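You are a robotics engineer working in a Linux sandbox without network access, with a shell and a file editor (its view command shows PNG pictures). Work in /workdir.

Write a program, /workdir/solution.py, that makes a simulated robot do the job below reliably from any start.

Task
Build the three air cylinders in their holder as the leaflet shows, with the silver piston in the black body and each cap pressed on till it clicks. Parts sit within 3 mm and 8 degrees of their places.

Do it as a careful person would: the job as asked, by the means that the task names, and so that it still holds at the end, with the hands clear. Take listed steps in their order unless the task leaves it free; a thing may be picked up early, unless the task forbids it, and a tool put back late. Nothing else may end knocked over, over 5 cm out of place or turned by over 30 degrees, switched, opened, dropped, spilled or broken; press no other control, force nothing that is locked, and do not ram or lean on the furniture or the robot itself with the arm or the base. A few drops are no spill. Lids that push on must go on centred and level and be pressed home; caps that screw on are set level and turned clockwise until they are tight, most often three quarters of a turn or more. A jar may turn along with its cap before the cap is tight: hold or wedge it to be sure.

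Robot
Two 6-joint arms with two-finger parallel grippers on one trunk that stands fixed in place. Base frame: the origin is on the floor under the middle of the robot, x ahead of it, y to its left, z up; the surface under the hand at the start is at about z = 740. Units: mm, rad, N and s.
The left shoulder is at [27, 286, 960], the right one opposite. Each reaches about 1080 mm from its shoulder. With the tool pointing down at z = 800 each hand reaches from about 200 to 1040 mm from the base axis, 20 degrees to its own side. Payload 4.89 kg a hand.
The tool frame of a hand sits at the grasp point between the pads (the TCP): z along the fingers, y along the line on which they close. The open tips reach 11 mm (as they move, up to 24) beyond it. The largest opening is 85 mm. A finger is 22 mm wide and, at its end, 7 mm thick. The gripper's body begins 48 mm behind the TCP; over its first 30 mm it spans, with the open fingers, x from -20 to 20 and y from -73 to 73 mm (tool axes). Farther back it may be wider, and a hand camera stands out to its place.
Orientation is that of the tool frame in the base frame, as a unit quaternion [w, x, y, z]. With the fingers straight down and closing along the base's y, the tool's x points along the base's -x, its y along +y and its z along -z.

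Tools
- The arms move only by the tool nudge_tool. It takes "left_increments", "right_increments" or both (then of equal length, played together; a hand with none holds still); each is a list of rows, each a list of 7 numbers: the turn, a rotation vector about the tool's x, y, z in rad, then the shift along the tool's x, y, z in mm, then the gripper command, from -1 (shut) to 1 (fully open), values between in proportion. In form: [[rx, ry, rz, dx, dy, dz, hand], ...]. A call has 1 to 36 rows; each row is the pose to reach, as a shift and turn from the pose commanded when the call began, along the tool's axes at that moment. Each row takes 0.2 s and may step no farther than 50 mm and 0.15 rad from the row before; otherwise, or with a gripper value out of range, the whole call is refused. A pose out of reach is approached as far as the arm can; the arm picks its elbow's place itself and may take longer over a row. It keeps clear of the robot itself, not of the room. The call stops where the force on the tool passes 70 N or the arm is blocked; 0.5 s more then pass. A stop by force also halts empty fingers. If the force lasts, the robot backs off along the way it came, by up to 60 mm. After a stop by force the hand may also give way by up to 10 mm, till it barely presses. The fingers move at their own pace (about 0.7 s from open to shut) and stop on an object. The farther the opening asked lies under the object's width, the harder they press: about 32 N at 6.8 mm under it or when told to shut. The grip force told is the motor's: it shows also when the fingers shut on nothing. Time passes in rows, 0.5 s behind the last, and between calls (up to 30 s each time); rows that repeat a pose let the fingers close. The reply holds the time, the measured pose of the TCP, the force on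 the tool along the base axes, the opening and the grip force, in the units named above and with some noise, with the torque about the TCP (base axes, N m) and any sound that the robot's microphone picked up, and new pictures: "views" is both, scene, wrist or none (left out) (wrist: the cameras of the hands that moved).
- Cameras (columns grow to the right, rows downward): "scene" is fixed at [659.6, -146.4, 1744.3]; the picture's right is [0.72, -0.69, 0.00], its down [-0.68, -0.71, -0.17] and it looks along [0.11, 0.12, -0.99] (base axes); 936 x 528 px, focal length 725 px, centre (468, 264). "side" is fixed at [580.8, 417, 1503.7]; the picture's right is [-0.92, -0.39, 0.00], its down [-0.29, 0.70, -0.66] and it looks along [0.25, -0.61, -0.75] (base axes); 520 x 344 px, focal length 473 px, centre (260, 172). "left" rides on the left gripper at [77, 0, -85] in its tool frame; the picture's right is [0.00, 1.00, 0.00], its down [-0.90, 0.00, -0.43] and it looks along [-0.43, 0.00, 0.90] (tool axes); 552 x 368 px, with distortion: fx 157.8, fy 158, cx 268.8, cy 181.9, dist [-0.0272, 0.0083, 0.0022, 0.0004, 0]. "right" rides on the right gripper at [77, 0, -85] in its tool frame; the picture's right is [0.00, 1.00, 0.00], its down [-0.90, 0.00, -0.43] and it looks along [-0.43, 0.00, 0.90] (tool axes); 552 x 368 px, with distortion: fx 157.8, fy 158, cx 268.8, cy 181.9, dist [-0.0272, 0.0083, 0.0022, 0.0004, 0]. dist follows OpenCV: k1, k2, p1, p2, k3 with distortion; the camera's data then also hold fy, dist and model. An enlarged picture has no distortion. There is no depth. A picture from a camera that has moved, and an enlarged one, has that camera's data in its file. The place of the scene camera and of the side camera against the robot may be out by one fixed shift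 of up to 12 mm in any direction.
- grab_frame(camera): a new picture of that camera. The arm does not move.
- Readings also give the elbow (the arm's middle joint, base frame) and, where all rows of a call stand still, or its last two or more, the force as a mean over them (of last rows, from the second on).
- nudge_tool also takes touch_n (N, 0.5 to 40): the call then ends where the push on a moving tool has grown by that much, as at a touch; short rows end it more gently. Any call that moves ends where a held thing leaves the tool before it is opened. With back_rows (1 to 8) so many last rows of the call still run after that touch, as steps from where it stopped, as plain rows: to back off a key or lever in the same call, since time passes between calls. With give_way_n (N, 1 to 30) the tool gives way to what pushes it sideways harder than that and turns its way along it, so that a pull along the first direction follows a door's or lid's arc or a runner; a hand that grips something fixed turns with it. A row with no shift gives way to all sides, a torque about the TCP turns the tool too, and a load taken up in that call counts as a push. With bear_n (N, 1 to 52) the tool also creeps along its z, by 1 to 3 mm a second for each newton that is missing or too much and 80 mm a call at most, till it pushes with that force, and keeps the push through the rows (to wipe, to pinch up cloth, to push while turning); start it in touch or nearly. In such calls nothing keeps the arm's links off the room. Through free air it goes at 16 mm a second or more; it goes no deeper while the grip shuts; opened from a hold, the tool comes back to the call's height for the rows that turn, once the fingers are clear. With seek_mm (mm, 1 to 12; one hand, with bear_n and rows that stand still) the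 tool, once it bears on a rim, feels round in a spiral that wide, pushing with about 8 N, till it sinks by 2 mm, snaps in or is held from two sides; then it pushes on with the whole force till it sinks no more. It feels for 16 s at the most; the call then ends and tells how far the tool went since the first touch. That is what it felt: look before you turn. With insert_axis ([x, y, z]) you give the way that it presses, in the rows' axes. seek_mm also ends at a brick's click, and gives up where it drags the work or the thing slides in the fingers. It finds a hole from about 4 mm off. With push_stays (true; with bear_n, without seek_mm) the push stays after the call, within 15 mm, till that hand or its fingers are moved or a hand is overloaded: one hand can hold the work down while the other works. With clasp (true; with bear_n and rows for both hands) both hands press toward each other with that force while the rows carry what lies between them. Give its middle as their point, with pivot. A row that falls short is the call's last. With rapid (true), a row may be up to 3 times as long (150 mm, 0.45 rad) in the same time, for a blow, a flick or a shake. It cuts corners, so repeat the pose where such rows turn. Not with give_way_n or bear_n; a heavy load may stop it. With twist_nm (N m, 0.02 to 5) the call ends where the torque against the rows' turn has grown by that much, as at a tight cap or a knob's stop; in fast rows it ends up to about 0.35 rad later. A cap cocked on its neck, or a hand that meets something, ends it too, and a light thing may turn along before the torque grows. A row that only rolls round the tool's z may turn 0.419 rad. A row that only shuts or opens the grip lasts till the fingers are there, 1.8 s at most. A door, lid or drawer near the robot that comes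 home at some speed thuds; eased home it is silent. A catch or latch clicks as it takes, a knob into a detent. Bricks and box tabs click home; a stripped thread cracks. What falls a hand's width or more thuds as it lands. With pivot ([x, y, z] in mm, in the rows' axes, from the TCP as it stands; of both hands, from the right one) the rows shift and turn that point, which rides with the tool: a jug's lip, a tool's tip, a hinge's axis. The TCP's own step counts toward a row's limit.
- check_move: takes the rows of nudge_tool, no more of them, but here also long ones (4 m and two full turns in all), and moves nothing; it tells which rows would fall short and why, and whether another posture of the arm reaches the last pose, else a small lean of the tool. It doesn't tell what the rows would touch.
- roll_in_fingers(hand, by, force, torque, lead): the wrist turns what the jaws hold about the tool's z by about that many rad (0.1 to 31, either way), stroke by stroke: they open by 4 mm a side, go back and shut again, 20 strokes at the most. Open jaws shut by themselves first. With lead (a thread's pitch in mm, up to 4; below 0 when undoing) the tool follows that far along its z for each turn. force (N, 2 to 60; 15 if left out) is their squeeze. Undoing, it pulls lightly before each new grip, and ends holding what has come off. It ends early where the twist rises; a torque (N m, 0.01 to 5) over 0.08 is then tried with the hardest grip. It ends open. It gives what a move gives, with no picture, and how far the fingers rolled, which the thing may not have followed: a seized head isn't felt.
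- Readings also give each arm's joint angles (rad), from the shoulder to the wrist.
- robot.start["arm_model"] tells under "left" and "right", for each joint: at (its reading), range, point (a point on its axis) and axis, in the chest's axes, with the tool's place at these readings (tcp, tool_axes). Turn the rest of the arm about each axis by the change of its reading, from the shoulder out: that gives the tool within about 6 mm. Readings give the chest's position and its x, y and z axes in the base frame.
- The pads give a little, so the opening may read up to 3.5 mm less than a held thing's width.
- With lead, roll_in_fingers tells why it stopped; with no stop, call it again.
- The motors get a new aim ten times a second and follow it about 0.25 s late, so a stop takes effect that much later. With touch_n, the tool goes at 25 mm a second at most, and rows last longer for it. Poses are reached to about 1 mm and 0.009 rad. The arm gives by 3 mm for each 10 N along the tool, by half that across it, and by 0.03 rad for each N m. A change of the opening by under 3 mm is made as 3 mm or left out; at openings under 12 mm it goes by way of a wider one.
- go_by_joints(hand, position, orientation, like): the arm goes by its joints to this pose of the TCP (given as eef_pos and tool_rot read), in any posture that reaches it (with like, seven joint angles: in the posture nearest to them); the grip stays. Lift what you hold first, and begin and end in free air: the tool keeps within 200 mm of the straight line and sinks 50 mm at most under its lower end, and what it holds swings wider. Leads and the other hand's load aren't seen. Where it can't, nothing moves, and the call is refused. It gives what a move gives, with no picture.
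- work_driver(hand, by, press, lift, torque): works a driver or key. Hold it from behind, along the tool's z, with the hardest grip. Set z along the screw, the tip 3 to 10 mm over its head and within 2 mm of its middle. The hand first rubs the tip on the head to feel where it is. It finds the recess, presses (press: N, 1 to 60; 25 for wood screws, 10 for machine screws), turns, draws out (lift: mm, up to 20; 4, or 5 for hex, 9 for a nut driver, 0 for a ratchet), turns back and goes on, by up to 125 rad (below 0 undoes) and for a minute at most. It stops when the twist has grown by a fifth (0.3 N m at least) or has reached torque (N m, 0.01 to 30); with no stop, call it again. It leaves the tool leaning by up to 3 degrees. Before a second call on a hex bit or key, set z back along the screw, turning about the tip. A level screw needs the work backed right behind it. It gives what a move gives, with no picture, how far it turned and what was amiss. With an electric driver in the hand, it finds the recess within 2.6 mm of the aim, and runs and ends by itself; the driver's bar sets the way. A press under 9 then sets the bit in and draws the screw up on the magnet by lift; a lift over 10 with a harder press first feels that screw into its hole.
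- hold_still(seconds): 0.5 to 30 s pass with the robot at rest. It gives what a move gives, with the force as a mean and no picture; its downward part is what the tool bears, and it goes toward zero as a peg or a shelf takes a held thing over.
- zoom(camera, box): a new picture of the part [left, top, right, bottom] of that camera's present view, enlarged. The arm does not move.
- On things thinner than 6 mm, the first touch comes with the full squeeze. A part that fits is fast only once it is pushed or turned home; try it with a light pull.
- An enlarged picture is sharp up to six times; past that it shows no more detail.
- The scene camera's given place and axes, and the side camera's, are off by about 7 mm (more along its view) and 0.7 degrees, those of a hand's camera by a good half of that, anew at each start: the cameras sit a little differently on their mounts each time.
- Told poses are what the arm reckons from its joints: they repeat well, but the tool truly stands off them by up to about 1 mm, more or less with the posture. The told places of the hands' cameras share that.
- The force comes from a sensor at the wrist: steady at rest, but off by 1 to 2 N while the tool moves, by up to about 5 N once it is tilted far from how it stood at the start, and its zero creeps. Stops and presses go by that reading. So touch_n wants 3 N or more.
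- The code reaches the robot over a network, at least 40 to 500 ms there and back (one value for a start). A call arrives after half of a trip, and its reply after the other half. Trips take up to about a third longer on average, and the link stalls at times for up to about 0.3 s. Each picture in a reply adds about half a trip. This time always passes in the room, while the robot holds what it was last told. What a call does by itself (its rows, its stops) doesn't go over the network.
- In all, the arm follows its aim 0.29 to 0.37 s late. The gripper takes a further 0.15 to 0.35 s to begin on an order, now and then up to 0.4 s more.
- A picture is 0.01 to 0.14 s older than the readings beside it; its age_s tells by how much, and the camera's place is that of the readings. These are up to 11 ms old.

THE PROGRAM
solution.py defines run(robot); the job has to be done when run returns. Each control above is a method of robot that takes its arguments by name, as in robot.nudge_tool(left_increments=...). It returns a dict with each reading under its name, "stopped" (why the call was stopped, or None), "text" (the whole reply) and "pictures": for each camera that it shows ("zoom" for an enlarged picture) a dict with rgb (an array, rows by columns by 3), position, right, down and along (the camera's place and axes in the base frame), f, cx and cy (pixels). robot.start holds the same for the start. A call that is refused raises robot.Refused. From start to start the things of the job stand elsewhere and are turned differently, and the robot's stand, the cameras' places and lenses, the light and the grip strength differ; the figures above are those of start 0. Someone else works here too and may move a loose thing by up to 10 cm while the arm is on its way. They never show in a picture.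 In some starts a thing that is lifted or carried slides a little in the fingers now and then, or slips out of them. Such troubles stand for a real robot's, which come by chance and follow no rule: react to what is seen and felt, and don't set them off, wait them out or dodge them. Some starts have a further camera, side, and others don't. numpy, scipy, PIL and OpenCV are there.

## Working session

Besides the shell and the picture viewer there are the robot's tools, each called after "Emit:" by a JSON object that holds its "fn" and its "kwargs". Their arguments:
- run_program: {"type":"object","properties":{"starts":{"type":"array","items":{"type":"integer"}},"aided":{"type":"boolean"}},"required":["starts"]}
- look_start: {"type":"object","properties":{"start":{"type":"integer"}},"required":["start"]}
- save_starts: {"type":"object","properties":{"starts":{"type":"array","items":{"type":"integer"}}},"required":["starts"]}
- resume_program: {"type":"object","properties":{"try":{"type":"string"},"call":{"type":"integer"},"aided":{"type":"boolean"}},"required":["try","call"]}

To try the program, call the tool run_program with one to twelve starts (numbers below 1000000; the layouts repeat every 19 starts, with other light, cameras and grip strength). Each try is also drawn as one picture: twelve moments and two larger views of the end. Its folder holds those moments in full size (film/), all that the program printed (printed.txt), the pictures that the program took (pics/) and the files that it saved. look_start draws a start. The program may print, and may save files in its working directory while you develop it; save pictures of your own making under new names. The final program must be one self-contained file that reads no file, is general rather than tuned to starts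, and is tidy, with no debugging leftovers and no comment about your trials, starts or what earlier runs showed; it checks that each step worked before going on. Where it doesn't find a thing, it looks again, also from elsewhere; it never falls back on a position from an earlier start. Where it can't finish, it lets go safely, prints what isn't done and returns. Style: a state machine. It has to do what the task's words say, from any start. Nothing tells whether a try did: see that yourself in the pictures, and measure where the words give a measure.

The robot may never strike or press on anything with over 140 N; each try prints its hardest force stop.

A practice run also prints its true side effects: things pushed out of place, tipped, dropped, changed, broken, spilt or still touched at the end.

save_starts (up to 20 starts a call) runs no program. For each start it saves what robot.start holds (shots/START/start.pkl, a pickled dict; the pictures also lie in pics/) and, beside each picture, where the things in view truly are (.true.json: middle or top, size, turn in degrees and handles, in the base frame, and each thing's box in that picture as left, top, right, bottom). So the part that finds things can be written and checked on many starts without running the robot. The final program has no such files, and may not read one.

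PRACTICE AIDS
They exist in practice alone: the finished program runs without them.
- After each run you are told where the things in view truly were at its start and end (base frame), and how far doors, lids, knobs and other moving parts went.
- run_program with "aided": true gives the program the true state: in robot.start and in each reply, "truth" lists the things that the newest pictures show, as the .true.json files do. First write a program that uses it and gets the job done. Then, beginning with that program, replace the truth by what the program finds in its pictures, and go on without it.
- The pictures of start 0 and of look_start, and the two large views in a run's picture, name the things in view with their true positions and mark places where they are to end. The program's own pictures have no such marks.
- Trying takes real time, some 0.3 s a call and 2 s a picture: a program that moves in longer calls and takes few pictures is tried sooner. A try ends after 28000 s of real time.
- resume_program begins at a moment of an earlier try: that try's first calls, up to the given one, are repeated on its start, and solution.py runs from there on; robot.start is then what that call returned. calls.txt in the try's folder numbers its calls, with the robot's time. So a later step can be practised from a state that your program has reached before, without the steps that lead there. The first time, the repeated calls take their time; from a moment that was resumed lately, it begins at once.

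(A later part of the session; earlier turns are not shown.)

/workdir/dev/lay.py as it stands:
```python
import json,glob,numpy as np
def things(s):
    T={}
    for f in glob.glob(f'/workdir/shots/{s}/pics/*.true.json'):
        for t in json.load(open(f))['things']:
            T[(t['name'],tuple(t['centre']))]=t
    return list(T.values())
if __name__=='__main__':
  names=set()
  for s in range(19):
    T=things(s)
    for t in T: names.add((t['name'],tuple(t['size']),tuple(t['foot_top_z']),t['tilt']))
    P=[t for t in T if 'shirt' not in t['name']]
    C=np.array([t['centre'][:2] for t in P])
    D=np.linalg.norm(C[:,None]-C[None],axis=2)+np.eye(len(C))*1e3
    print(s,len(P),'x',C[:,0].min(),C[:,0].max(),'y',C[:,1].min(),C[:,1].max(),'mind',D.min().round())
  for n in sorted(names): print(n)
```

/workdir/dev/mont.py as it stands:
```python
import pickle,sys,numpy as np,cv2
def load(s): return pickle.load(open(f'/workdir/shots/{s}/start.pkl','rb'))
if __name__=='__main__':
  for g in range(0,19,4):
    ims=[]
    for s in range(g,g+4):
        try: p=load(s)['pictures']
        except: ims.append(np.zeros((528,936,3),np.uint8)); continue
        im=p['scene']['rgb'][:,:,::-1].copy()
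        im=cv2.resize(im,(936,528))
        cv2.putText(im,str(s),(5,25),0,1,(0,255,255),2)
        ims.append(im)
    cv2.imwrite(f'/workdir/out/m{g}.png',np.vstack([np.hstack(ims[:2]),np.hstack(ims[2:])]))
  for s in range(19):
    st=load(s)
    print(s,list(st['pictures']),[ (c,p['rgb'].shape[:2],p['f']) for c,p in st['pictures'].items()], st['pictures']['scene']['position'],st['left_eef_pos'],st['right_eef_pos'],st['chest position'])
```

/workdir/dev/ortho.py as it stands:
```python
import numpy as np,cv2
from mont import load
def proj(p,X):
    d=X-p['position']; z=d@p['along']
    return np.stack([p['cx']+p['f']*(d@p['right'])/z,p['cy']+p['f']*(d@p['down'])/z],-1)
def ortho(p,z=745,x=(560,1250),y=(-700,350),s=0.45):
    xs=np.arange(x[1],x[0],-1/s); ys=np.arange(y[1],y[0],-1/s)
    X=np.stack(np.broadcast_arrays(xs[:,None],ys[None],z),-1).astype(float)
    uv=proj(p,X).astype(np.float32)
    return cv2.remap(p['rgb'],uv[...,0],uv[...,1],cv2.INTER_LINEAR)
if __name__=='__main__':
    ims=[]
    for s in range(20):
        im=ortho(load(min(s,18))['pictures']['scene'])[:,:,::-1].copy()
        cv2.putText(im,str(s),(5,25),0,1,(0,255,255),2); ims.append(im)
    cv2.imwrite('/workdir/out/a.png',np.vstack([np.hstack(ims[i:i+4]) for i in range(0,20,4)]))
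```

```bash
cd /workdir; ls runs/003_start0; cat runs/003_start0/printed.txt | sed 's/right_//g' | cut -c1-260; python3 -c "
import pickle,cv2,numpy as np
L=pickle.load(open('runs/003_start0/log.pkl','rb'))
ims=[cv2.resize(l['pic']['rgb'][:,:,::-1],(480,320)) for l in L if l['tag']=='cal']+[cv2.resize(l['pic']['rgb'][:,:,::-1],(480,320)) for l in L if l['tag']=='full'][1:3]+[cv2.resize(l['pic']['rgb'][:,:,::-1],(480,320)) for l in L if l['tag']=='fing'][::2][1:]
cv2.imwrite('out/a.png',np.vstack([np.hstack(ims[i:i+4]) for i in range(0,16,4)]))
for l in L[:4]: print({k:v for k,v in l['pic'].items() if k!='rgb'},l['pic']['rgb'].shape,l['pos'])
"
```

```text
calls.txt
film
film.png
log.pkl
pics
printed.txt
solution.py
time: 2.7
left_eef_pos: [534.7, 165.5, 1030.9]
left_tool_rot: [0.0, 0.0, 1.0, -0.001]
left_contact_force: [-0.2, -0.2, -0.2]
left_mean force: [-0.12, -0.09, -0.04]
left_wrist_torque: [0.02, -0.05, 0.03]
left_finger_gap: 85.3
left_grip_force: 0.1
left_joint angles: [0.241, 0.106, 0.0, 1.747, 1.854, 1.569, 0.239]
left_elbow: [101.9, 402.0, 1383.1]
eef_pos: [831.7, -154.7, 889.3]
tool_rot: [0.0, 0.0, 1.0, 0.0]
contact_force: [-0.2, 0.2, -0.4]
mean force: [0.41, 0.34, -0.18]
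wrist_torque: [-0.04, -0.03, 0.01]
finger_gap: 85.3
grip_force: 0.1
joint angles: [0.166, 0.874, 0.0, 0.956, 1.831, 1.571, 0.166]
elbow: [381.0, -359.0, 1232.1]
right joints allow a turn about the tool's z of: [2.793, -3.142]
chest position: [0.3, 0.0, 960.1]
chest axes: [[1.0, 0.0, 0.0], [0.0, 1.0, 0.0], [0.0, 0.0, 1.0]]
(0, 0, 130) 0 time: 4.0 | eef_pos: [831.6, -154.6, 890.2] | tool_rot: [0.0, 0.0, 1.0, 0.0] | contact_force: [-0.2, 0.0, -0.4] | mean force: [-0.16, 0.02, -0.34] | wrist_torque: [-0.01, -0.03, 0.0] | finger_gap: 85.3 | grip_force: 0.1
(0, 0, 60) 0 time: 5.9 | eef_pos: [832.6, -155.1, 820.3] | tool_rot: [0.0, 0.0, 1.0, 0.0] | contact_force: [0.4, -0.1, 0.0] | mean force: [0.32, 0.11, -0.2] | wrist_torque: [0.01, 0.06, 0.01] | finger_gap: 85.3 | grip_force: 0.0
(0, 0, 60) 1.0 time: 9.0 | eef_pos: [832.4, -155.1, 820.3] | tool_rot: [0.0, -0.48, 0.878, 0.001] | contact_force: [-0.2, 0.3, -0.1] | mean force: [-0.18, 0.14, -0.05] | wrist_torque: [-0.04, -0.01, 0.02] | finger_gap: 85.3 | grip_force: 0.0
(0, 0, 60) -1.0 time: 13.4 | eef_pos: [831.7, -155.4, 819.4] | tool_rot: [0.0, 0.48, 0.878, -0.001] | contact_force: [0.3, -0.4, -0.4] | mean force: [-0.01, -0.12, -0.06] | wrist_torque: [0.04, 0.06, 0.01] | finger_gap: 85.3 | grip_force: 0.1
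(-40, 0, 60) 0 time: 16.5 | eef_pos: [791.9, -154.5, 820.0] | tool_rot: [0.002, 0.001, 1.0, 0.001] | contact_force: [0.2, 0.4, -0.1] | mean force: [0.09, 0.29, -0.18] | wrist_torque: [-0.06, 0.03, -0.01] | finger_gap: 85.3 | grip_force: 0.1
(40, 0, 60) 0 time: 18.6 | eef_pos: [871.5, -155.2, 820.0] | tool_rot: [-0.001, -0.003, 1.0, 0.0] | contact_force: [-0.4, 0.3, -0.3] | mean force: [0.14, 0.1, 0.04] | wrist_torque: [-0.06, -0.06, 0.01] | finger_gap: 85.3 | grip_force: 0.0
(0, 70, 40) 0 time: 20.7 | eef_pos: [832.6, -84.7, 799.8] | tool_rot: [-0.002, 0.002, 1.0, 0.0] | contact_force: [0.0, -0.2, -0.1] | mean force: [-0.14, 0.21, -0.3] | wrist_torque: [0.04, -0.01, 0.01] | finger_gap: 85.3 | grip_force: 0.1
(0, -70, 40) 0 time: 22.9 | eef_pos: [832.5, -225.1, 800.5] | tool_rot: [0.002, 0.002, 1.0, -0.003] | contact_force: [-0.2, 0.1, -0.6] | mean force: [-0.39, -0.18, -0.23] | wrist_torque: [-0.03, -0.03, 0.01] | finger_gap: 85.3 | grip_force: 0.1
(0, 0, 100) 1.5 time: 26.6 | eef_pos: [831.2, -154.9, 860.3] | tool_rot: [0.002, -0.683, 0.73, 0.001] | contact_force: [-0.4, 0.0, -0.7] | mean force: [-0.35, 0.01, -0.18] | wrist_torque: [0.0, -0.06, -0.01] | finger_gap: 85.3 | grip_force: 0.0
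(0, 0, 100) -1.5 time: 32.6 | eef_pos: [831.8, -154.9, 859.7] | tool_rot: [0.001, 0.681, 0.733, -0.001] | contact_force: [-0.1, 0.1, -0.7] | mean force: [-0.16, 0.19, -0.27] | wrist_torque: [-0.03, -0.01, -0.01] | finger_gap: 85.3 | grip_force: 0.0
taken
85 time: 42.5 | eef_pos: [779.6, -380.0, 751.2] | tool_rot: [-0.001, 0.001, 1.0, -0.003] | contact_force: [0.2, 0.3, 0.8] | wrist_torque: [-0.05, 0.04, 0.01] | finger_gap: 85.3 | grip_force: 0.2 | stopped in row 19 (right hand): the force on the tool changed b
    time: 43.6 | eef_pos: [779.6, -379.9, 751.2] | tool_rot: [0.0, 0.001, 1.0, -0.003] | contact_force: [-0.4, 0.2, 0.6] | mean force: [-0.16, 0.04, 0.82] | wrist_torque: [-0.04, -0.03, 0.02] | finger_gap: 85.3 | grip_force: 0.2
60 time: 49.2 | eef_pos: [779.7, -379.9, 758.9] | tool_rot: [0.002, -0.003, 1.0, 0.0] | contact_force: [-0.5, 0.3, 0.7] | wrist_torque: [-0.02, -0.06, 0.02] | finger_gap: 60.3 | grip_force: 0.2 | stopped in row 15 (right hand): the force on the tool changed by
    time: 50.3 | eef_pos: [779.7, -379.9, 758.9] | tool_rot: [0.002, -0.003, 1.0, 0.001] | contact_force: [-0.5, 0.7, 0.1] | mean force: [-0.53, 0.47, 0.35] | wrist_torque: [-0.09, -0.05, 0.02] | finger_gap: 60.3 | grip_force: 0.0
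50 time: 55.7 | eef_pos: [780.4, -379.6, 761.0] | tool_rot: [0.001, 0.003, 1.0, 0.0] | contact_force: [-0.6, 0.6, 0.8] | wrist_torque: [-0.08, -0.07, 0.02] | finger_gap: 50.4 | grip_force: 0.0 | stopped in row 15 (right hand): the force on the tool changed by 
    time: 56.9 | eef_pos: [780.4, -379.7, 761.0] | tool_rot: [0.002, 0.003, 1.0, 0.001] | contact_force: [-0.5, 0.7, 0.1] | mean force: [-0.39, 0.49, 0.36] | wrist_torque: [-0.09, -0.05, 0.01] | finger_gap: 50.4 | grip_force: 0.1
40 time: 62.1 | eef_pos: [780.4, -380.3, 762.5] | tool_rot: [-0.003, -0.002, 1.0, 0.0] | contact_force: [-0.2, 0.4, 0.9] | wrist_torque: [-0.06, -0.04, 0.01] | finger_gap: 40.3 | grip_force: 0.0 | stopped in row 14 (right hand): the force on the tool changed b
    time: 63.2 | eef_pos: [780.4, -380.3, 762.5] | tool_rot: [-0.003, -0.002, 1.0, 0.0] | contact_force: [-0.4, 0.2, 0.1] | mean force: [-0.24, 0.09, 0.43] | wrist_torque: [-0.03, -0.05, 0.0] | finger_gap: 40.3 | grip_force: 0.0
30 time: 68.4 | eef_pos: [779.7, -379.7, 763.5] | tool_rot: [0.003, 0.003, 1.0, 0.0] | contact_force: [-0.3, 0.5, 0.5] | wrist_torque: [-0.07, 0.01, 0.01] | finger_gap: 30.4 | grip_force: 0.0 | stopped in row 13 (right hand): the force on the tool changed by a
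    time: 69.5 | eef_pos: [779.7, -379.7, 763.5] | tool_rot: [0.003, 0.003, 1.0, 0.0] | contact_force: [0.0, 0.2, 0.3] | mean force: [-0.14, 0.33, 0.2] | wrist_torque: [-0.04, 0.01, 0.02] | finger_gap: 30.4 | grip_force: 0.0
20 time: 74.8 | eef_pos: [780.3, -379.9, 764.2] | tool_rot: [-0.003, -0.002, 1.0, 0.0] | contact_force: [0.1, 0.7, 0.8] | wrist_torque: [-0.14, 0.0, 0.01] | finger_gap: 20.3 | grip_force: 0.0 | stopped in row 13 (right hand): the force on the tool changed by a
    time: 75.9 | eef_pos: [780.3, -379.9, 764.2] | tool_rot: [-0.003, -0.002, 1.0, 0.0] | contact_force: [-0.6, 0.8, 0.5] | mean force: [-0.09, 0.61, 0.46] | wrist_torque: [-0.13, -0.07, 0.01] | finger_gap: 20.3 | grip_force: 0.2
14 time: 81.1 | eef_pos: [779.8, -380.1, 764.4] | tool_rot: [0.003, 0.001, 1.0, 0.0] | contact_force: [-0.3, 0.1, -0.1] | wrist_torque: [-0.02, -0.04, 0.01] | finger_gap: 14.3 | grip_force: 0.1 | stopped in row 13 (right hand): the force on the tool changed by
    time: 82.3 | eef_pos: [779.8, -380.1, 764.4] | tool_rot: [0.003, 0.001, 1.0, 0.0] | contact_force: [-0.1, 0.4, 0.2] | mean force: [-0.27, 0.4, 0.16] | wrist_torque: [-0.07, -0.01, 0.02] | finger_gap: 14.3 | grip_force: 0.1
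8 time: 87.4 | eef_pos: [780.3, -380.3, 764.4] | tool_rot: [-0.003, 0.001, 1.0, 0.0] | contact_force: [-0.3, 0.3, 0.4] | wrist_torque: [-0.04, -0.04, 0.02] | finger_gap: 8.8 | grip_force: 0.1 | stopped in row 13 (right hand): the force on the tool changed by a
    time: 88.5 | eef_pos: [779.7, -379.5, 764.5] | tool_rot: [-0.003, 0.001, 1.0, 0.0] | contact_force: [-0.5, 0.6, -0.1] | mean force: [-0.49, 0.37, -0.03] | wrist_torque: [-0.08, -0.07, 0.01] | finger_gap: 8.8 | grip_force: 0.1
0 time: 93.6 | eef_pos: [780.1, -380.4, 764.1] | tool_rot: [0.003, 0.001, 1.0, 0.001] | contact_force: [-0.3, 0.7, 0.6] | wrist_torque: [-0.1, -0.02, 0.02] | finger_gap: 0.0 | grip_force: 25.7 | stopped in row 13 (right hand): the force on the tool changed by 
    time: 94.7 | eef_pos: [780.0, -380.4, 764.1] | tool_rot: [0.003, 0.001, 1.0, 0.001] | contact_force: [-0.3, 0.8, -0.1] | mean force: [-0.29, 0.51, 0.11] | wrist_torque: [-0.11, -0.03, 0.02] | finger_gap: 0.0 | grip_force: 25.8
{'position': array([ 754.8, -154.6,  974.8]), 'right': array([ 1.1e-03,  1.0e+00, -4.0e-04]), 'down': array([ 9.024e-01, -8.000e-04,  4.307e-01]), 'along': array([ 4.307e-01, -7.000e-04, -9.024e-01]), 'f': 551.7, 'cx': 278.9, 'cy': 243.2, 'age_s': 0.045} (372, 552, 3) [ 831.6 -154.6  890.2]
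{'position': array([ 754.8, -154.6,  974.7]), 'right': array([ 1.1e-03,  1.0e+00, -4.0e-04]), 'down': array([ 9.024e-01, -8.000e-04,  4.307e-01]), 'along': array([ 4.307e-01, -8.000e-04, -9.024e-01]), 'f': 157.8, 'cx': 268.8, 'cy': 181.9, 'fy': 158.0, 'dist': array([-0.0272,  0.0083,  0.0022,  0.0004,  0.    ]), 'model': 'radial', 'age_s': 0.038} (368, 552, 3) [ 831.6 -154.6  890.2]
{'position': array([ 755.6, -155.5,  904.8]), 'right': array([ 1.2e-03,  1.0e+00, -6.0e-04]), 'down': array([ 9.025e-01, -8.000e-04,  4.307e-01]), 'along': array([ 0.4307, -0.0011, -0.9025]), 'f': 394.7, 'cx': 277.0, 'cy': 172.8, 'age_s': 0.03} (372, 552, 3) [ 832.6 -155.1  820.3]
{'position': array([ 755.6, -155.4,  904.8]), 'right': array([ 1.2e-03,  1.0e+00, -6.0e-04]), 'down': array([ 9.025e-01, -8.000e-04,  4.306e-01]), 'along': array([ 0.4306, -0.0011, -0.9025]), 'f': 157.8, 'cx': 268.8, 'cy': 181.9, 'fy': 158.0, 'dist': array([-0.0272,  0.0083,  0.0022,  0.0004,  0.    ]), 'model': 'radial', 'age_s': 0.043} (368, 552, 3) [ 832.6 -155.1  820.3]
```

View /workdir/out/a.png

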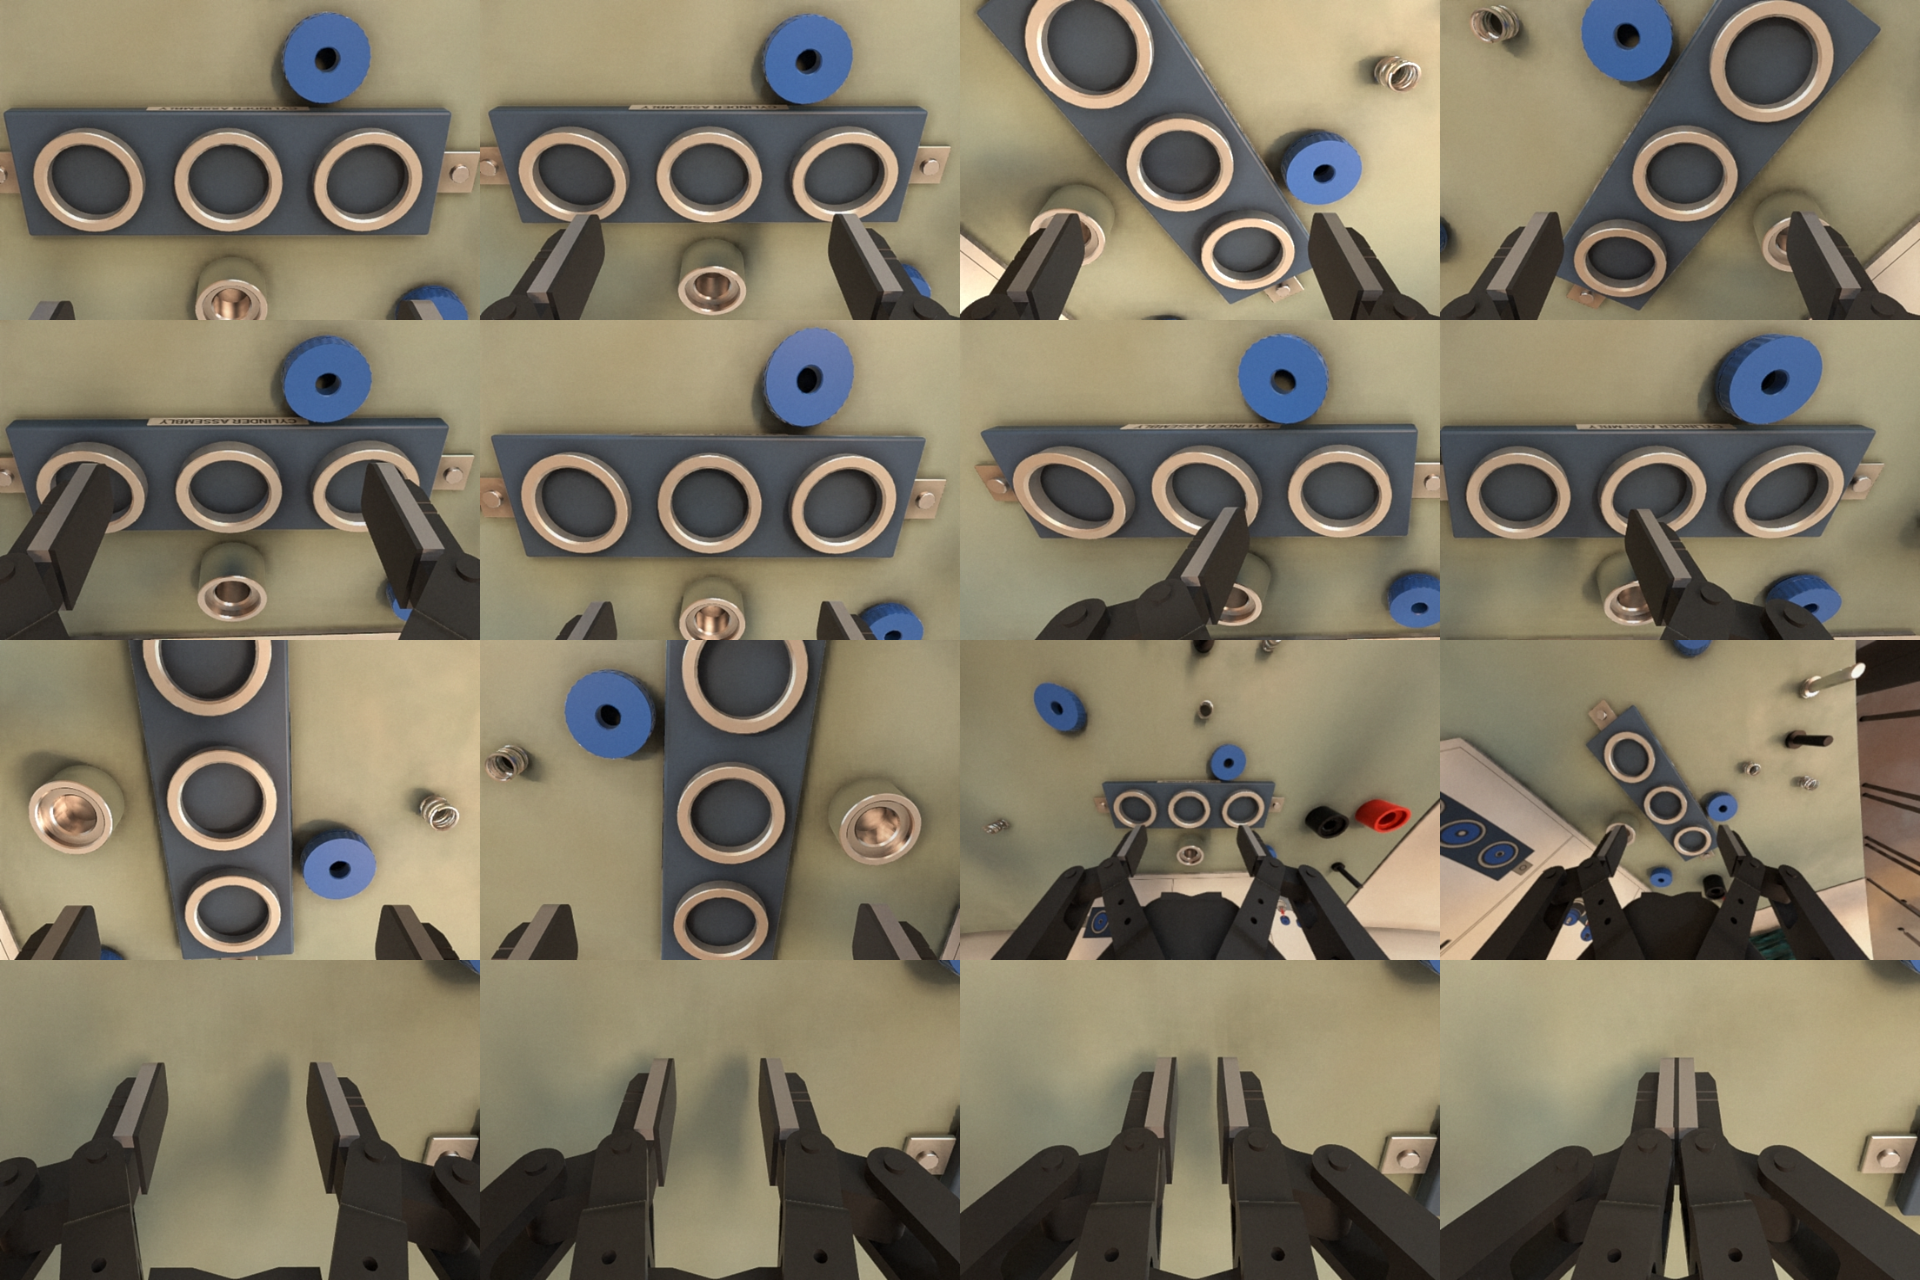

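```bash
cd /workdir; ls -la --time-style=full-iso runs/003_start0 runs/002_start0 shots/0 | grep -v '^total'; python3 -c "
import pickle,cv2,numpy as np
L=pickle.load(open('runs/003_start0/log.pkl','rb'))
C=[l for l in L if l['tag']=='cal']
a=C[8]['pic']['rgb'][90:290,180:480,::-1]; b=C[4]['pic']['rgb'][100:370,160:460,::-1][:200]
cv2.imwrite('out/a.png',cv2.resize(np.hstack([a,b]),None,fx=3,fy=3,interpolation=cv2.INTER_CUBIC))
"
```

```text
runs/002_start0:
drwxr-xr-x 4 agent agent   4096 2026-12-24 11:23:47.227845349 +0000 .
drwxr-xr-x 4 agent agent   4096 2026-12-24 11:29:59.855828614 +0000 ..
-rw-r--r-- 1 agent agent    117 1970-01-01 00:00:00.000000000 +0000 calls.txt
drwxr-xr-x 2 agent agent   4096 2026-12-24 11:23:47.215845349 +0000 film
-rw-r--r-- 1 agent agent 894996 1970-01-01 00:00:00.000000000 +0000 film.png
drwxr-xr-x 2 agent agent   4096 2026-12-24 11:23:05.190648417 +0000 pics
-rw-r--r-- 1 agent agent   4957 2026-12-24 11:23:05.203847236 +0000 printed.txt
-rw-r--r-- 1 agent agent   1005 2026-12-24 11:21:28.184908849 +0000 solution.py

runs/003_start0:
drwxr-xr-x 4 agent agent     4096 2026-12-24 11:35:15.003814462 +0000 .
drwxr-xr-x 4 agent agent     4096 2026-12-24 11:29:59.855828614 +0000 ..
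-rw-r--r-- 1 agent agent     1316 1970-01-01 00:00:00.000000000 +0000 calls.txt
drwxr-xr-x 2 agent agent     4096 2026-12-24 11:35:14.995814462 +0000 film
-rw-r--r-- 1 agent agent  1334014 1970-01-01 00:00:00.000000000 +0000 film.png
-rw-r--r-- 1 agent agent 17859706 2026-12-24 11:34:45.467815788 +0000 log.pkl
drwxr-xr-x 2 agent agent     4096 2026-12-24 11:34:38.859816085 +0000 pics
-rw-r--r-- 1 agent agent     9674 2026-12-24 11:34:44.085096732 +0000 printed.txt
-rw-r--r-- 1 agent agent     2832 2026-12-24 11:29:59.860558915 +0000 solution.py

shots/0:
drwxr-xr-x  3 agent agent    4096 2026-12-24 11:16:19.823865441 +0000 .
drwxr-xr-x 21 agent agent    4096 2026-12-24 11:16:19.331865463 +0000 ..
drwxr-xr-x  2 agent agent    4096 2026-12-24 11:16:19.555865453 +0000 pics
-rw-r--r--  1 agent agent 3243357 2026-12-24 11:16:19.795865442 +0000 start.pkl
```

View /workdir/out/a.png

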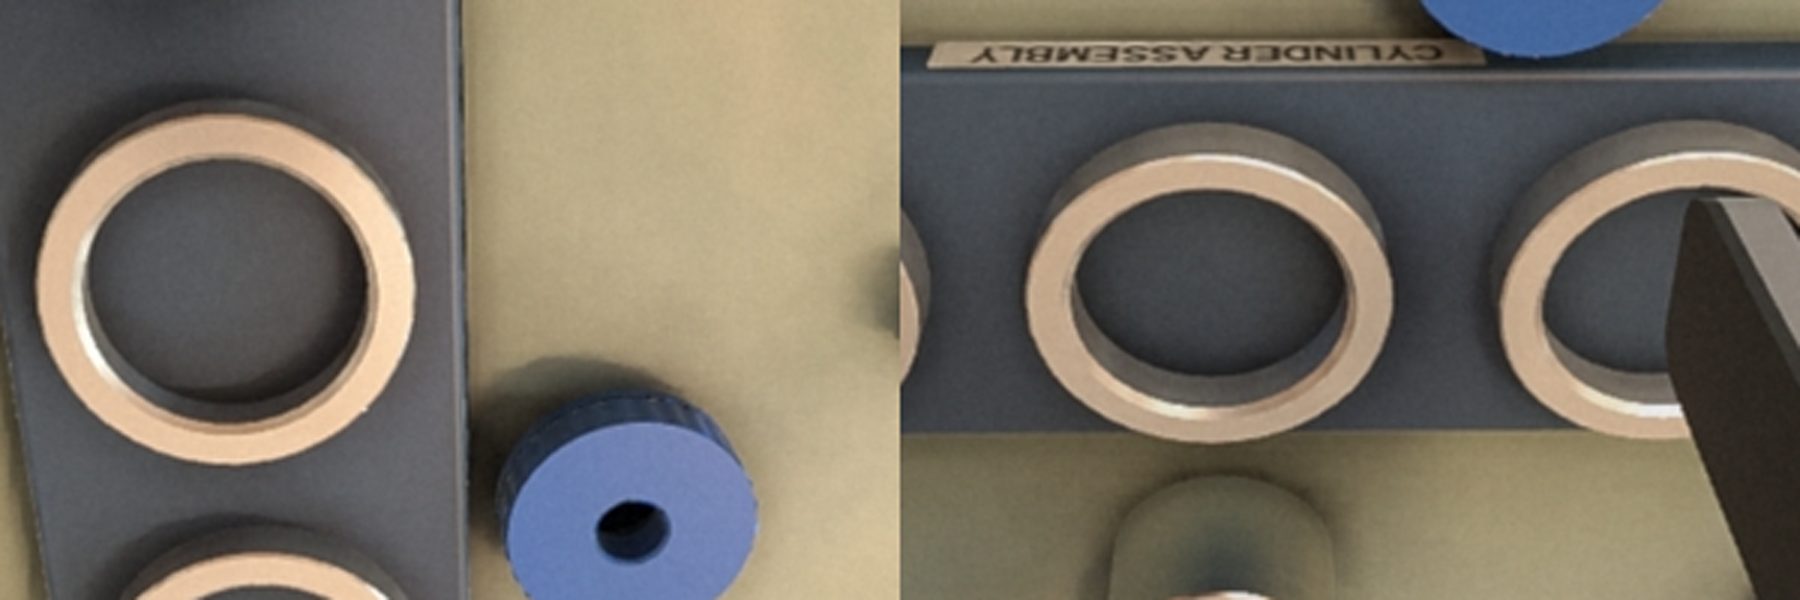

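```bash
cd /workdir; cat > dev/cal0.py <<'E'
import pickle,cv2,numpy as np,sys
from scipy.optimize import least_squares
from scipy.spatial.transform import Rotation as Rot
from scipy import ndimage as ndi
L=[l for l in pickle.load(open('/workdir/runs/003_start0/log.pkl','rb')) if l['tag']=='cal']
def cam(p,c):
    M=np.stack([p['right'],p['down'],p['along']],1); M=Rot.from_matrix(M).as_matrix()
    return p['position']+M@c[:3], M@Rot.from_rotvec(c[3:6]).as_matrix()
def proj(p,c,X):
    o,M=cam(p,c); d=(X-o)@M
    return d[...,:2]/d[...,2:]*p['f']*(1+c[6])+[p['cx']+c[7]*p['f']/158,p['cy']+c[8]*p['f']/158]
th=np.linspace(0,2*np.pi,72,endpoint=False); U=np.stack([np.cos(th),np.sin(th),0*th],1)
def pts(h):
    # x y yaw pitch rin zin rout zout
    out=[];nn=[]
    for k in (-1,0,1):
        c=np.array([h[0]-k*h[3]*np.sin(h[2]),h[1]+k*h[3]*np.cos(h[2]),0])
        out+=[c+U*h[4]+[0,0,h[5]],c+U*h[6]+[0,0,h[7]]]; nn+=[U,-U]
    return np.vstack(out),np.vstack(nn)
def edges(p,c,X,N,span):
    g=cv2.GaussianBlur(p['rgb'][...,0].astype(np.float32),(0,0),0.8)
    a=proj(p,c,X); t=proj(p,c,X+0.1*np.cross(N,[0,0,1]))-a; t/=np.linalg.norm(t,axis=1)[:,None]
    n=np.stack([t[:,1],-t[:,0]],1); b=proj(p,c,X+0.1*N)-a; n*=np.sign((n*b).sum(1))[:,None]
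    s=np.arange(-span,span+.01,.5)
    q=a[:,None]+s[None,:,None]*n[:,None]
    v=ndi.map_coordinates(g,[q[...,1],q[...,0]],order=1,cval=np.nan)
    d=np.gradient(v,axis=1); d=np.nan_to_num(d)
    i=np.clip(d.argmax(1),1,len(s)-2); r=np.arange(len(X))
    y0,y1,y2=d[r,i-1],d[r,i],d[r,i+1]
    off=s[i]+.5*np.clip(.5*(y0-y2)/(y0-2*y1+y2-1e-9),-1,1)
    ok=(y1>6)&np.isfinite(v).all(1)
    return a+off[:,None]*n,n,ok
for free in ([0,1,2,3,4,5],[0,1,2,3,4,5,6,7,8],[0,1,2,3,4,5,7,8]):
  x=np.r_[np.zeros(9),834,-155,0,70,20.5,760,26.5,760]
  idx=free+list(range(9,17))
  for span in (14,10,6,3,3):
    X,N=pts(x[9:]); E=[edges(l['pic'],x[:9],X,N,span) for l in L]
    def res(v,split=False):
        y=x.copy(); y[idx]=v; X,_=pts(y[9:])
        R=[((proj(l['pic'],y[:9],X)-e)*n).sum(1)[ok] for l,(e,n,ok) in zip(L,E)]
        return R if split else np.concatenate(R)
    s=least_squares(res,x[idx],loss='cauchy',f_scale=span/8,x_scale='jac'); x[idx]=s.x
  print(np.round(x[:9],4),np.round(x[9:],2),[round(float(np.median(abs(r))),2) for r in res(s.x,True)])
  # per view shift
  for l,(e,n,ok) in zip(L,E):
    X,_=pts(x[9:])
    s=least_squares(lambda d:((proj(l['pic'],x[:9],X+[d[0],d[1],d[2]])-e)*n).sum(1)[ok],[0,0,0],loss='cauchy',f_scale=.4)
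    print(np.round(s.x,2),end=' ')
  print()
E
python3 dev/cal0.py
```

```text
[ 9.5940e-01 -4.2086e+00 -6.3445e+00  2.1000e-03  7.2000e-03 -2.0000e-04
  0.0000e+00  0.0000e+00  0.0000e+00] [ 839.65 -159.51    0.     69.93   20.57  755.19   26.98  756.03] [0.32, 0.29, 0.19, 0.13, 0.18, 0.21, 0.35, 0.22, 0.16, 0.14]
[0.02 0.21 0.09] [-0.13 -0.13 -0.02] [ 0.12  0.08 -0.17] [-0.04  0.04  0.06] [-0.16 -0.05  0.23] [-0.01  0.13 -0.12] [0.06 0.02 0.26] [ 0.03 -0.12 -0.  ] [-0.06  0.08 -0.19] [ 0.01  0.02 -0.03] 
[ 1.2659e+00 -7.0251e+00 -3.1950e-01  5.2000e-03  8.5000e-03 -4.0000e-04
 -1.8000e-03  4.6510e-01 -5.2230e-01] [ 839.67 -159.49    0.     69.97   20.58  748.76   26.99  749.58] [0.22, 0.26, 0.19, 0.15, 0.17, 0.27, 0.28, 0.19, 0.15, 0.15]
[-0.03  0.1   0.19] [-0.11 -0.11 -0.07] [ 0.11  0.09 -0.24] [-0.04  0.07  0.09] [-0.02 -0.06  0.09] [-0.06  0.16 -0.09] [ 0.18 -0.01  0.02] [-0.01 -0.1   0.06] [-0.01  0.04 -0.15] [-0.03  0.02  0.06] 
[ 1.2865e+00 -7.5468e+00  4.9940e-01  4.6000e-03  8.5000e-03 -4.0000e-04
  0.0000e+00  4.8370e-01 -4.3730e-01] [ 839.67 -159.48    0.     69.95   20.58  747.54   26.99  748.37] [0.22, 0.27, 0.19, 0.15, 0.16, 0.27, 0.27, 0.2, 0.15, 0.14]
[0.02 0.09 0.09] [-0.12 -0.12 -0.06] [ 0.11  0.08 -0.24] [-0.04  0.08  0.1 ] [-0.02 -0.06  0.08] [-0.06  0.16 -0.07] [0.16 0.   0.06] [-0.03 -0.12  0.09] [-0.    0.07 -0.21] [-0.03 -0.01  0.  ] 
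```

```bash
cd /workdir/dev; cat > reach.py <<'E'
import numpy as np,cv2
from mont import load
from lay import things
from ortho import proj
def holder(p):
    xs=np.arange(560,1100,2.); ys=np.arange(-600,400,2.)
    X=np.stack(np.broadcast_arrays(xs[:,None],ys[None],757),-1).astype(float)
    uv=proj(p,X).astype(np.float32)
    g=np.log(cv2.remap(p['rgb'][...,0],uv[...,0],uv[...,1],cv2.INTER_LINEAR,borderMode=cv2.BORDER_REPLICATE).astype(np.float32)+10)
    r=2*np.hypot(*np.mgrid[-17:18,-17:18])
    def m(a,b): k=((r>=a)&(r<b)).astype(np.float32); return cv2.filter2D(g,-1,k/k.sum())
    s=m(21.5,26.5)-np.maximum(m(0,18),m(29,33))
    best=(0,)
    for a in np.radians(np.arange(-30,31,2)):
        d=35*np.array([np.cos(a),-np.sin(a)])
        sh=lambda d:cv2.warpAffine(s,np.float32([[1,0,d[0]],[0,1,d[1]]]),s.shape[::-1])
        t=np.minimum(s,np.minimum(sh(d),sh(-d))); i,j=np.unravel_index(t.argmax(),t.shape)
        if t[i,j]>best[0]: best=(t[i,j],xs[i],ys[j],np.degrees(a))
    return best
def lean(P,side,z=775):
    r=np.sqrt((P[0]-60)**2+(P[1]-420*side)**2-134**2)
    for a in range(0,60):
        t=np.radians(a); w=np.array([r-242*np.sin(t)-100*np.cos(t),z+242*np.cos(t)-100*np.sin(t)-960])
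        if np.hypot(*w)<805: return a
    return 99
if __name__=='__main__':
  for s in range(19):
    h=holder(load(s)['pictures']['scene'])
    print(s,np.round(h,2),'seats R',[lean((h[1],h[2]+d),-1,840) for d in (70,0,-70)],'L',[lean((h[1],h[2]+d),1,840) for d in (70,0,-70)],
      [(t['name'][:3]+t['name'].split()[-1][:3],lean(t['centre'],-1,820),lean(t['centre'],1,820)) for t in things(s) if 'shirt' not in t['name'] and lean(t['centre'],-1,820)>0])
E
python3 reach.py | tr -d "'"
```

```text
0 [   1.01  832.   -150.      0.  ] seats R [0, 0, 0] L [4, 13, 25] [(redbod, 10, 0), (blapis, 44, 13), (blabod, 4, 0), (blucap, 11, 20)]
1 [  1. 840. -16.   0.] seats R [2, 0, 0] L [0, 0, 6] [(retspr, 7, 0), (blabod, 36, 0), (silbod, 1, 21), (blucap, 11, 2)]
2 [  1.06 848.   -68.     0.  ] seats R [0, 0, 0] L [0, 5, 15] [(redbod, 1, 0), (retspr, 21, 0), (blabod, 45, 0), (silpis, 30, 4), (blucap, 9, 5)]
3 [   1.03  850.   -108.      0.  ] seats R [0, 0, 0] L [2, 11, 21] [(blapis, 19, 5), (retspr, 3, 0), (blabod, 13, 0)]
4 [  0.89 860.   -74.     0.  ] seats R [0, 0, 0] L [0, 8, 18] [(blapis, 8, 0), (retspr, 9, 0), (blabod, 1, 0), (blucap, 9, 11)]
5 [   1.08  838.   -168.      0.  ] seats R [0, 0, 0] L [7, 17, 30] [(retspr, 6, 0), (silpis, 19, 0), (blucap, 13, 99)]
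6 [ 8.50e-01  8.52e+02 -7.00e+01  0.00e+00] seats R [0, 0, 0] L [0, 6, 16] [(retspr, 6, 0), (blabod, 4, 0), (retspr, 8, 23)]
7 [  0.93 842.    -2.     0.  ] seats R [4, 0, 0] L [0, 0, 5] [(redbod, 20, 0), (retspr, 99, 0), (blabod, 29, 0), (silpis, 28, 0), (blucap, 20, 11)]
8 [   0.87  826.   -160.      0.  ] seats R [0, 0, 0] L [4, 13, 25] [(blucap, 99, 24)]
9 [  0.94 838.   -58.     0.  ] seats R [0, 0, 0] L [0, 2, 11] [(redbod, 99, 0), (blapis, 9, 0), (silpis, 99, 16), (blapis, 7, 0)]
10 [   1.06  828.   -104.      0.  ] seats R [0, 0, 0] L [0, 6, 16] [(redbod, 15, 13), (silpis, 19, 0), (retspr, 10, 19)]
11 [   0.99  854.   -146.      0.  ] seats R [0, 0, 0] L [8, 17, 29] [(blabod, 6, 10), (blucap, 10, 99)]
12 [   0.97  844.   -160.      0.  ] seats R [0, 0, 0] L [7, 17, 30] [(blabod, 10, 15)]
13 [   0.9  846.  -162.     0. ] seats R [0, 0, 0] L [8, 18, 31] [(redbod, 57, 20), (retspr, 3, 0), (blucap, 22, 0)]
14 [   0.94  846.   -108.      0.  ] seats R [0, 0, 0] L [1, 10, 21] [(redbod, 99, 25), (retspr, 8, 16), (retspr, 3, 99)]
15 [  1.04 832.   -54.     0.  ] seats R [0, 0, 0] L [0, 1, 9] [(silpis, 99, 5), (silbod, 7, 9)]
16 [  0.96 846.   -56.     0.  ] seats R [0, 0, 0] L [0, 4, 13] [(blapis, 3, 16), (blabod, 13, 0), (silpis, 10, 5)]
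17 [   0.97  828.   -118.      0.  ] seats R [0, 0, 0] L [0, 8, 18] [(redbod, 12, 0), (retspr, 99, 22), (silpis, 99, 23)]
18 [  0.96 848.   -54.     0.  ] seats R [0, 0, 0] L [0, 4, 13] [(redbod, 17, 0), (retspr, 7, 0), (blabod, 99, 2), (silpis, 9, 0)]
```

```bash
cd /workdir/dev; python3 - <<'E'
import numpy as np,pickle
from mont import load
from scipy.spatial.transform import Rotation as Rot
np.set_printoptions(suppress=True,precision=4,linewidth=200)
def qmat(q): return Rot.from_quat([q[1],q[2],q[3],q[0]]).as_matrix()
A=[]
for s in range(19):
    st=load(s)
    for k in('left','right'):
        p=st['pictures'][k]; R=qmat(st[k+'_tool_rot'])
        A.append(np.r_[R.T@(p['position']-st[k+'_eef_pos']),R.T@p['along'],R.T@p['right'],p['f'],p['cx'],p['cy']])
        if s<2:
            m=st['arm_model'][k]; P=np.array(m['point']); ax=np.array(m['axis']); n=ax[1]
            fl=lambda v:np.linalg.norm(v-n*(n@v))
            print(P[0],fl(P[3]-P[1]),fl(P[4]-P[3]),n@(P[5]-P[0]),ax[5]@(P[6]-P[5]),np.array(m['tool_axes'])[2]@(m['tcp']-P[5]))
A=np.array(A); print(A.mean(0)); print(A.std(0))
L=pickle.load(open('/workdir/runs/003_start0/log.pkl','rb'))
for l in L:
    if l['tag']!='full': print(l['rot'].T@(l['pic']['position']-l['pos']),l['rot'].T@l['pic']['along'],l['rot'].T@l['pic']['right'])
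E
```

```text
[ 60. 420.   0.] 424.995487762753 392.0930884115492 -133.93487000000002 99.98426000000002 242.00478000000004
[  60. -420.    0.] 424.9698300745354 391.96595471059067 133.9899 -99.97459999999995 241.97426999999996
[ 60. 420.   0.] 424.9586416168036 392.00226867523855 -134.03941999999998 99.94317999999998 242.06003999999996
[  60. -420.    0.] 425.03007299439554 391.95522400679005 133.98836 -100.00210999999993 242.0285
[ 76.8676   0.0181 -84.6856  -0.43     0.0001   0.9028  -0.0002   1.      -0.0002 157.8    268.8    181.9   ]
[0.3347 0.363  0.2288 0.0011 0.001  0.0005 0.001  0.     0.001  0.     0.     0.    ]
[ 76.8   0.  -84.6] [-0.4307 -0.0007  0.9024] [-0.0011  1.      0.0004]
[ 77.   -0.4 -84.5] [-0.4307 -0.0011  0.9025] [-0.0012  1.      0.0006]
[ 77.0071   0.1345 -84.4738] [-0.43   -0.0021  0.9029] [-0.0025  1.      0.0012]
[ 76.7543  -0.297  -84.7732] [-0.4309 -0.      0.9024] [-0.0011  1.     -0.0006]
[ 77.0616  -0.0854 -84.7091] [-0.4303 -0.0017  0.9027] [-0.0019  1.      0.001 ]
[ 76.9707   0.0613 -84.7462] [-0.4308 -0.0016  0.9024] [-0.0029  1.      0.0005]
[ 76.8396  -0.2067 -84.7933] [-0.4315 -0.0008  0.9021] [-0.0016  1.      0.0001]
[ 76.9626  -0.4147 -84.5085] [-0.4301  0.0005  0.9028] [-0.001  1.    -0.001]
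[ 77.1262   0.144  -84.5318] [-0.4301 -0.0013  0.9029] [-0.0018  1.      0.0005]
[ 76.6654   0.04   -84.6169] [-0.4311 -0.0001  0.9023] [-0.0025  0.9999 -0.0012]
[ 76.9003  -0.1608 -84.501 ] [-0.4299 -0.      0.9028] [-0.0017  1.     -0.0007]
[ 77.1676  -0.7458 -84.6514] [-0.4313  0.0006  0.9022] [-0.0021  1.     -0.0017]
[ 76.9393  -0.3685 -84.4936] [-0.4318  0.0011  0.902 ] [-0.0006  1.     -0.0014]
[ 76.7102  -0.3942 -84.4413] [-0.43    0.0001  0.9027] [-0.0018  1.     -0.001 ]
[ 77.097   -0.2906 -84.3641] [-0.4305 -0.      0.9026] [-0.0017  1.     -0.0008]
[ 76.9102  -0.3934 -84.4401] [-0.4319 -0.      0.9019] [-0.0015  1.     -0.0007]
[ 76.8239  -0.363  -84.7173] [-0.4302  0.0006  0.9028] [-0.      1.     -0.0007]
[ 76.9116   0.0132 -84.6401] [-0.4296 -0.0012  0.9029] [-0.003   1.     -0.0001]
[ 76.8936  -0.1856 -84.5633] [-0.4309 -0.0007  0.9024] [-0.0021  1.     -0.0002]
```

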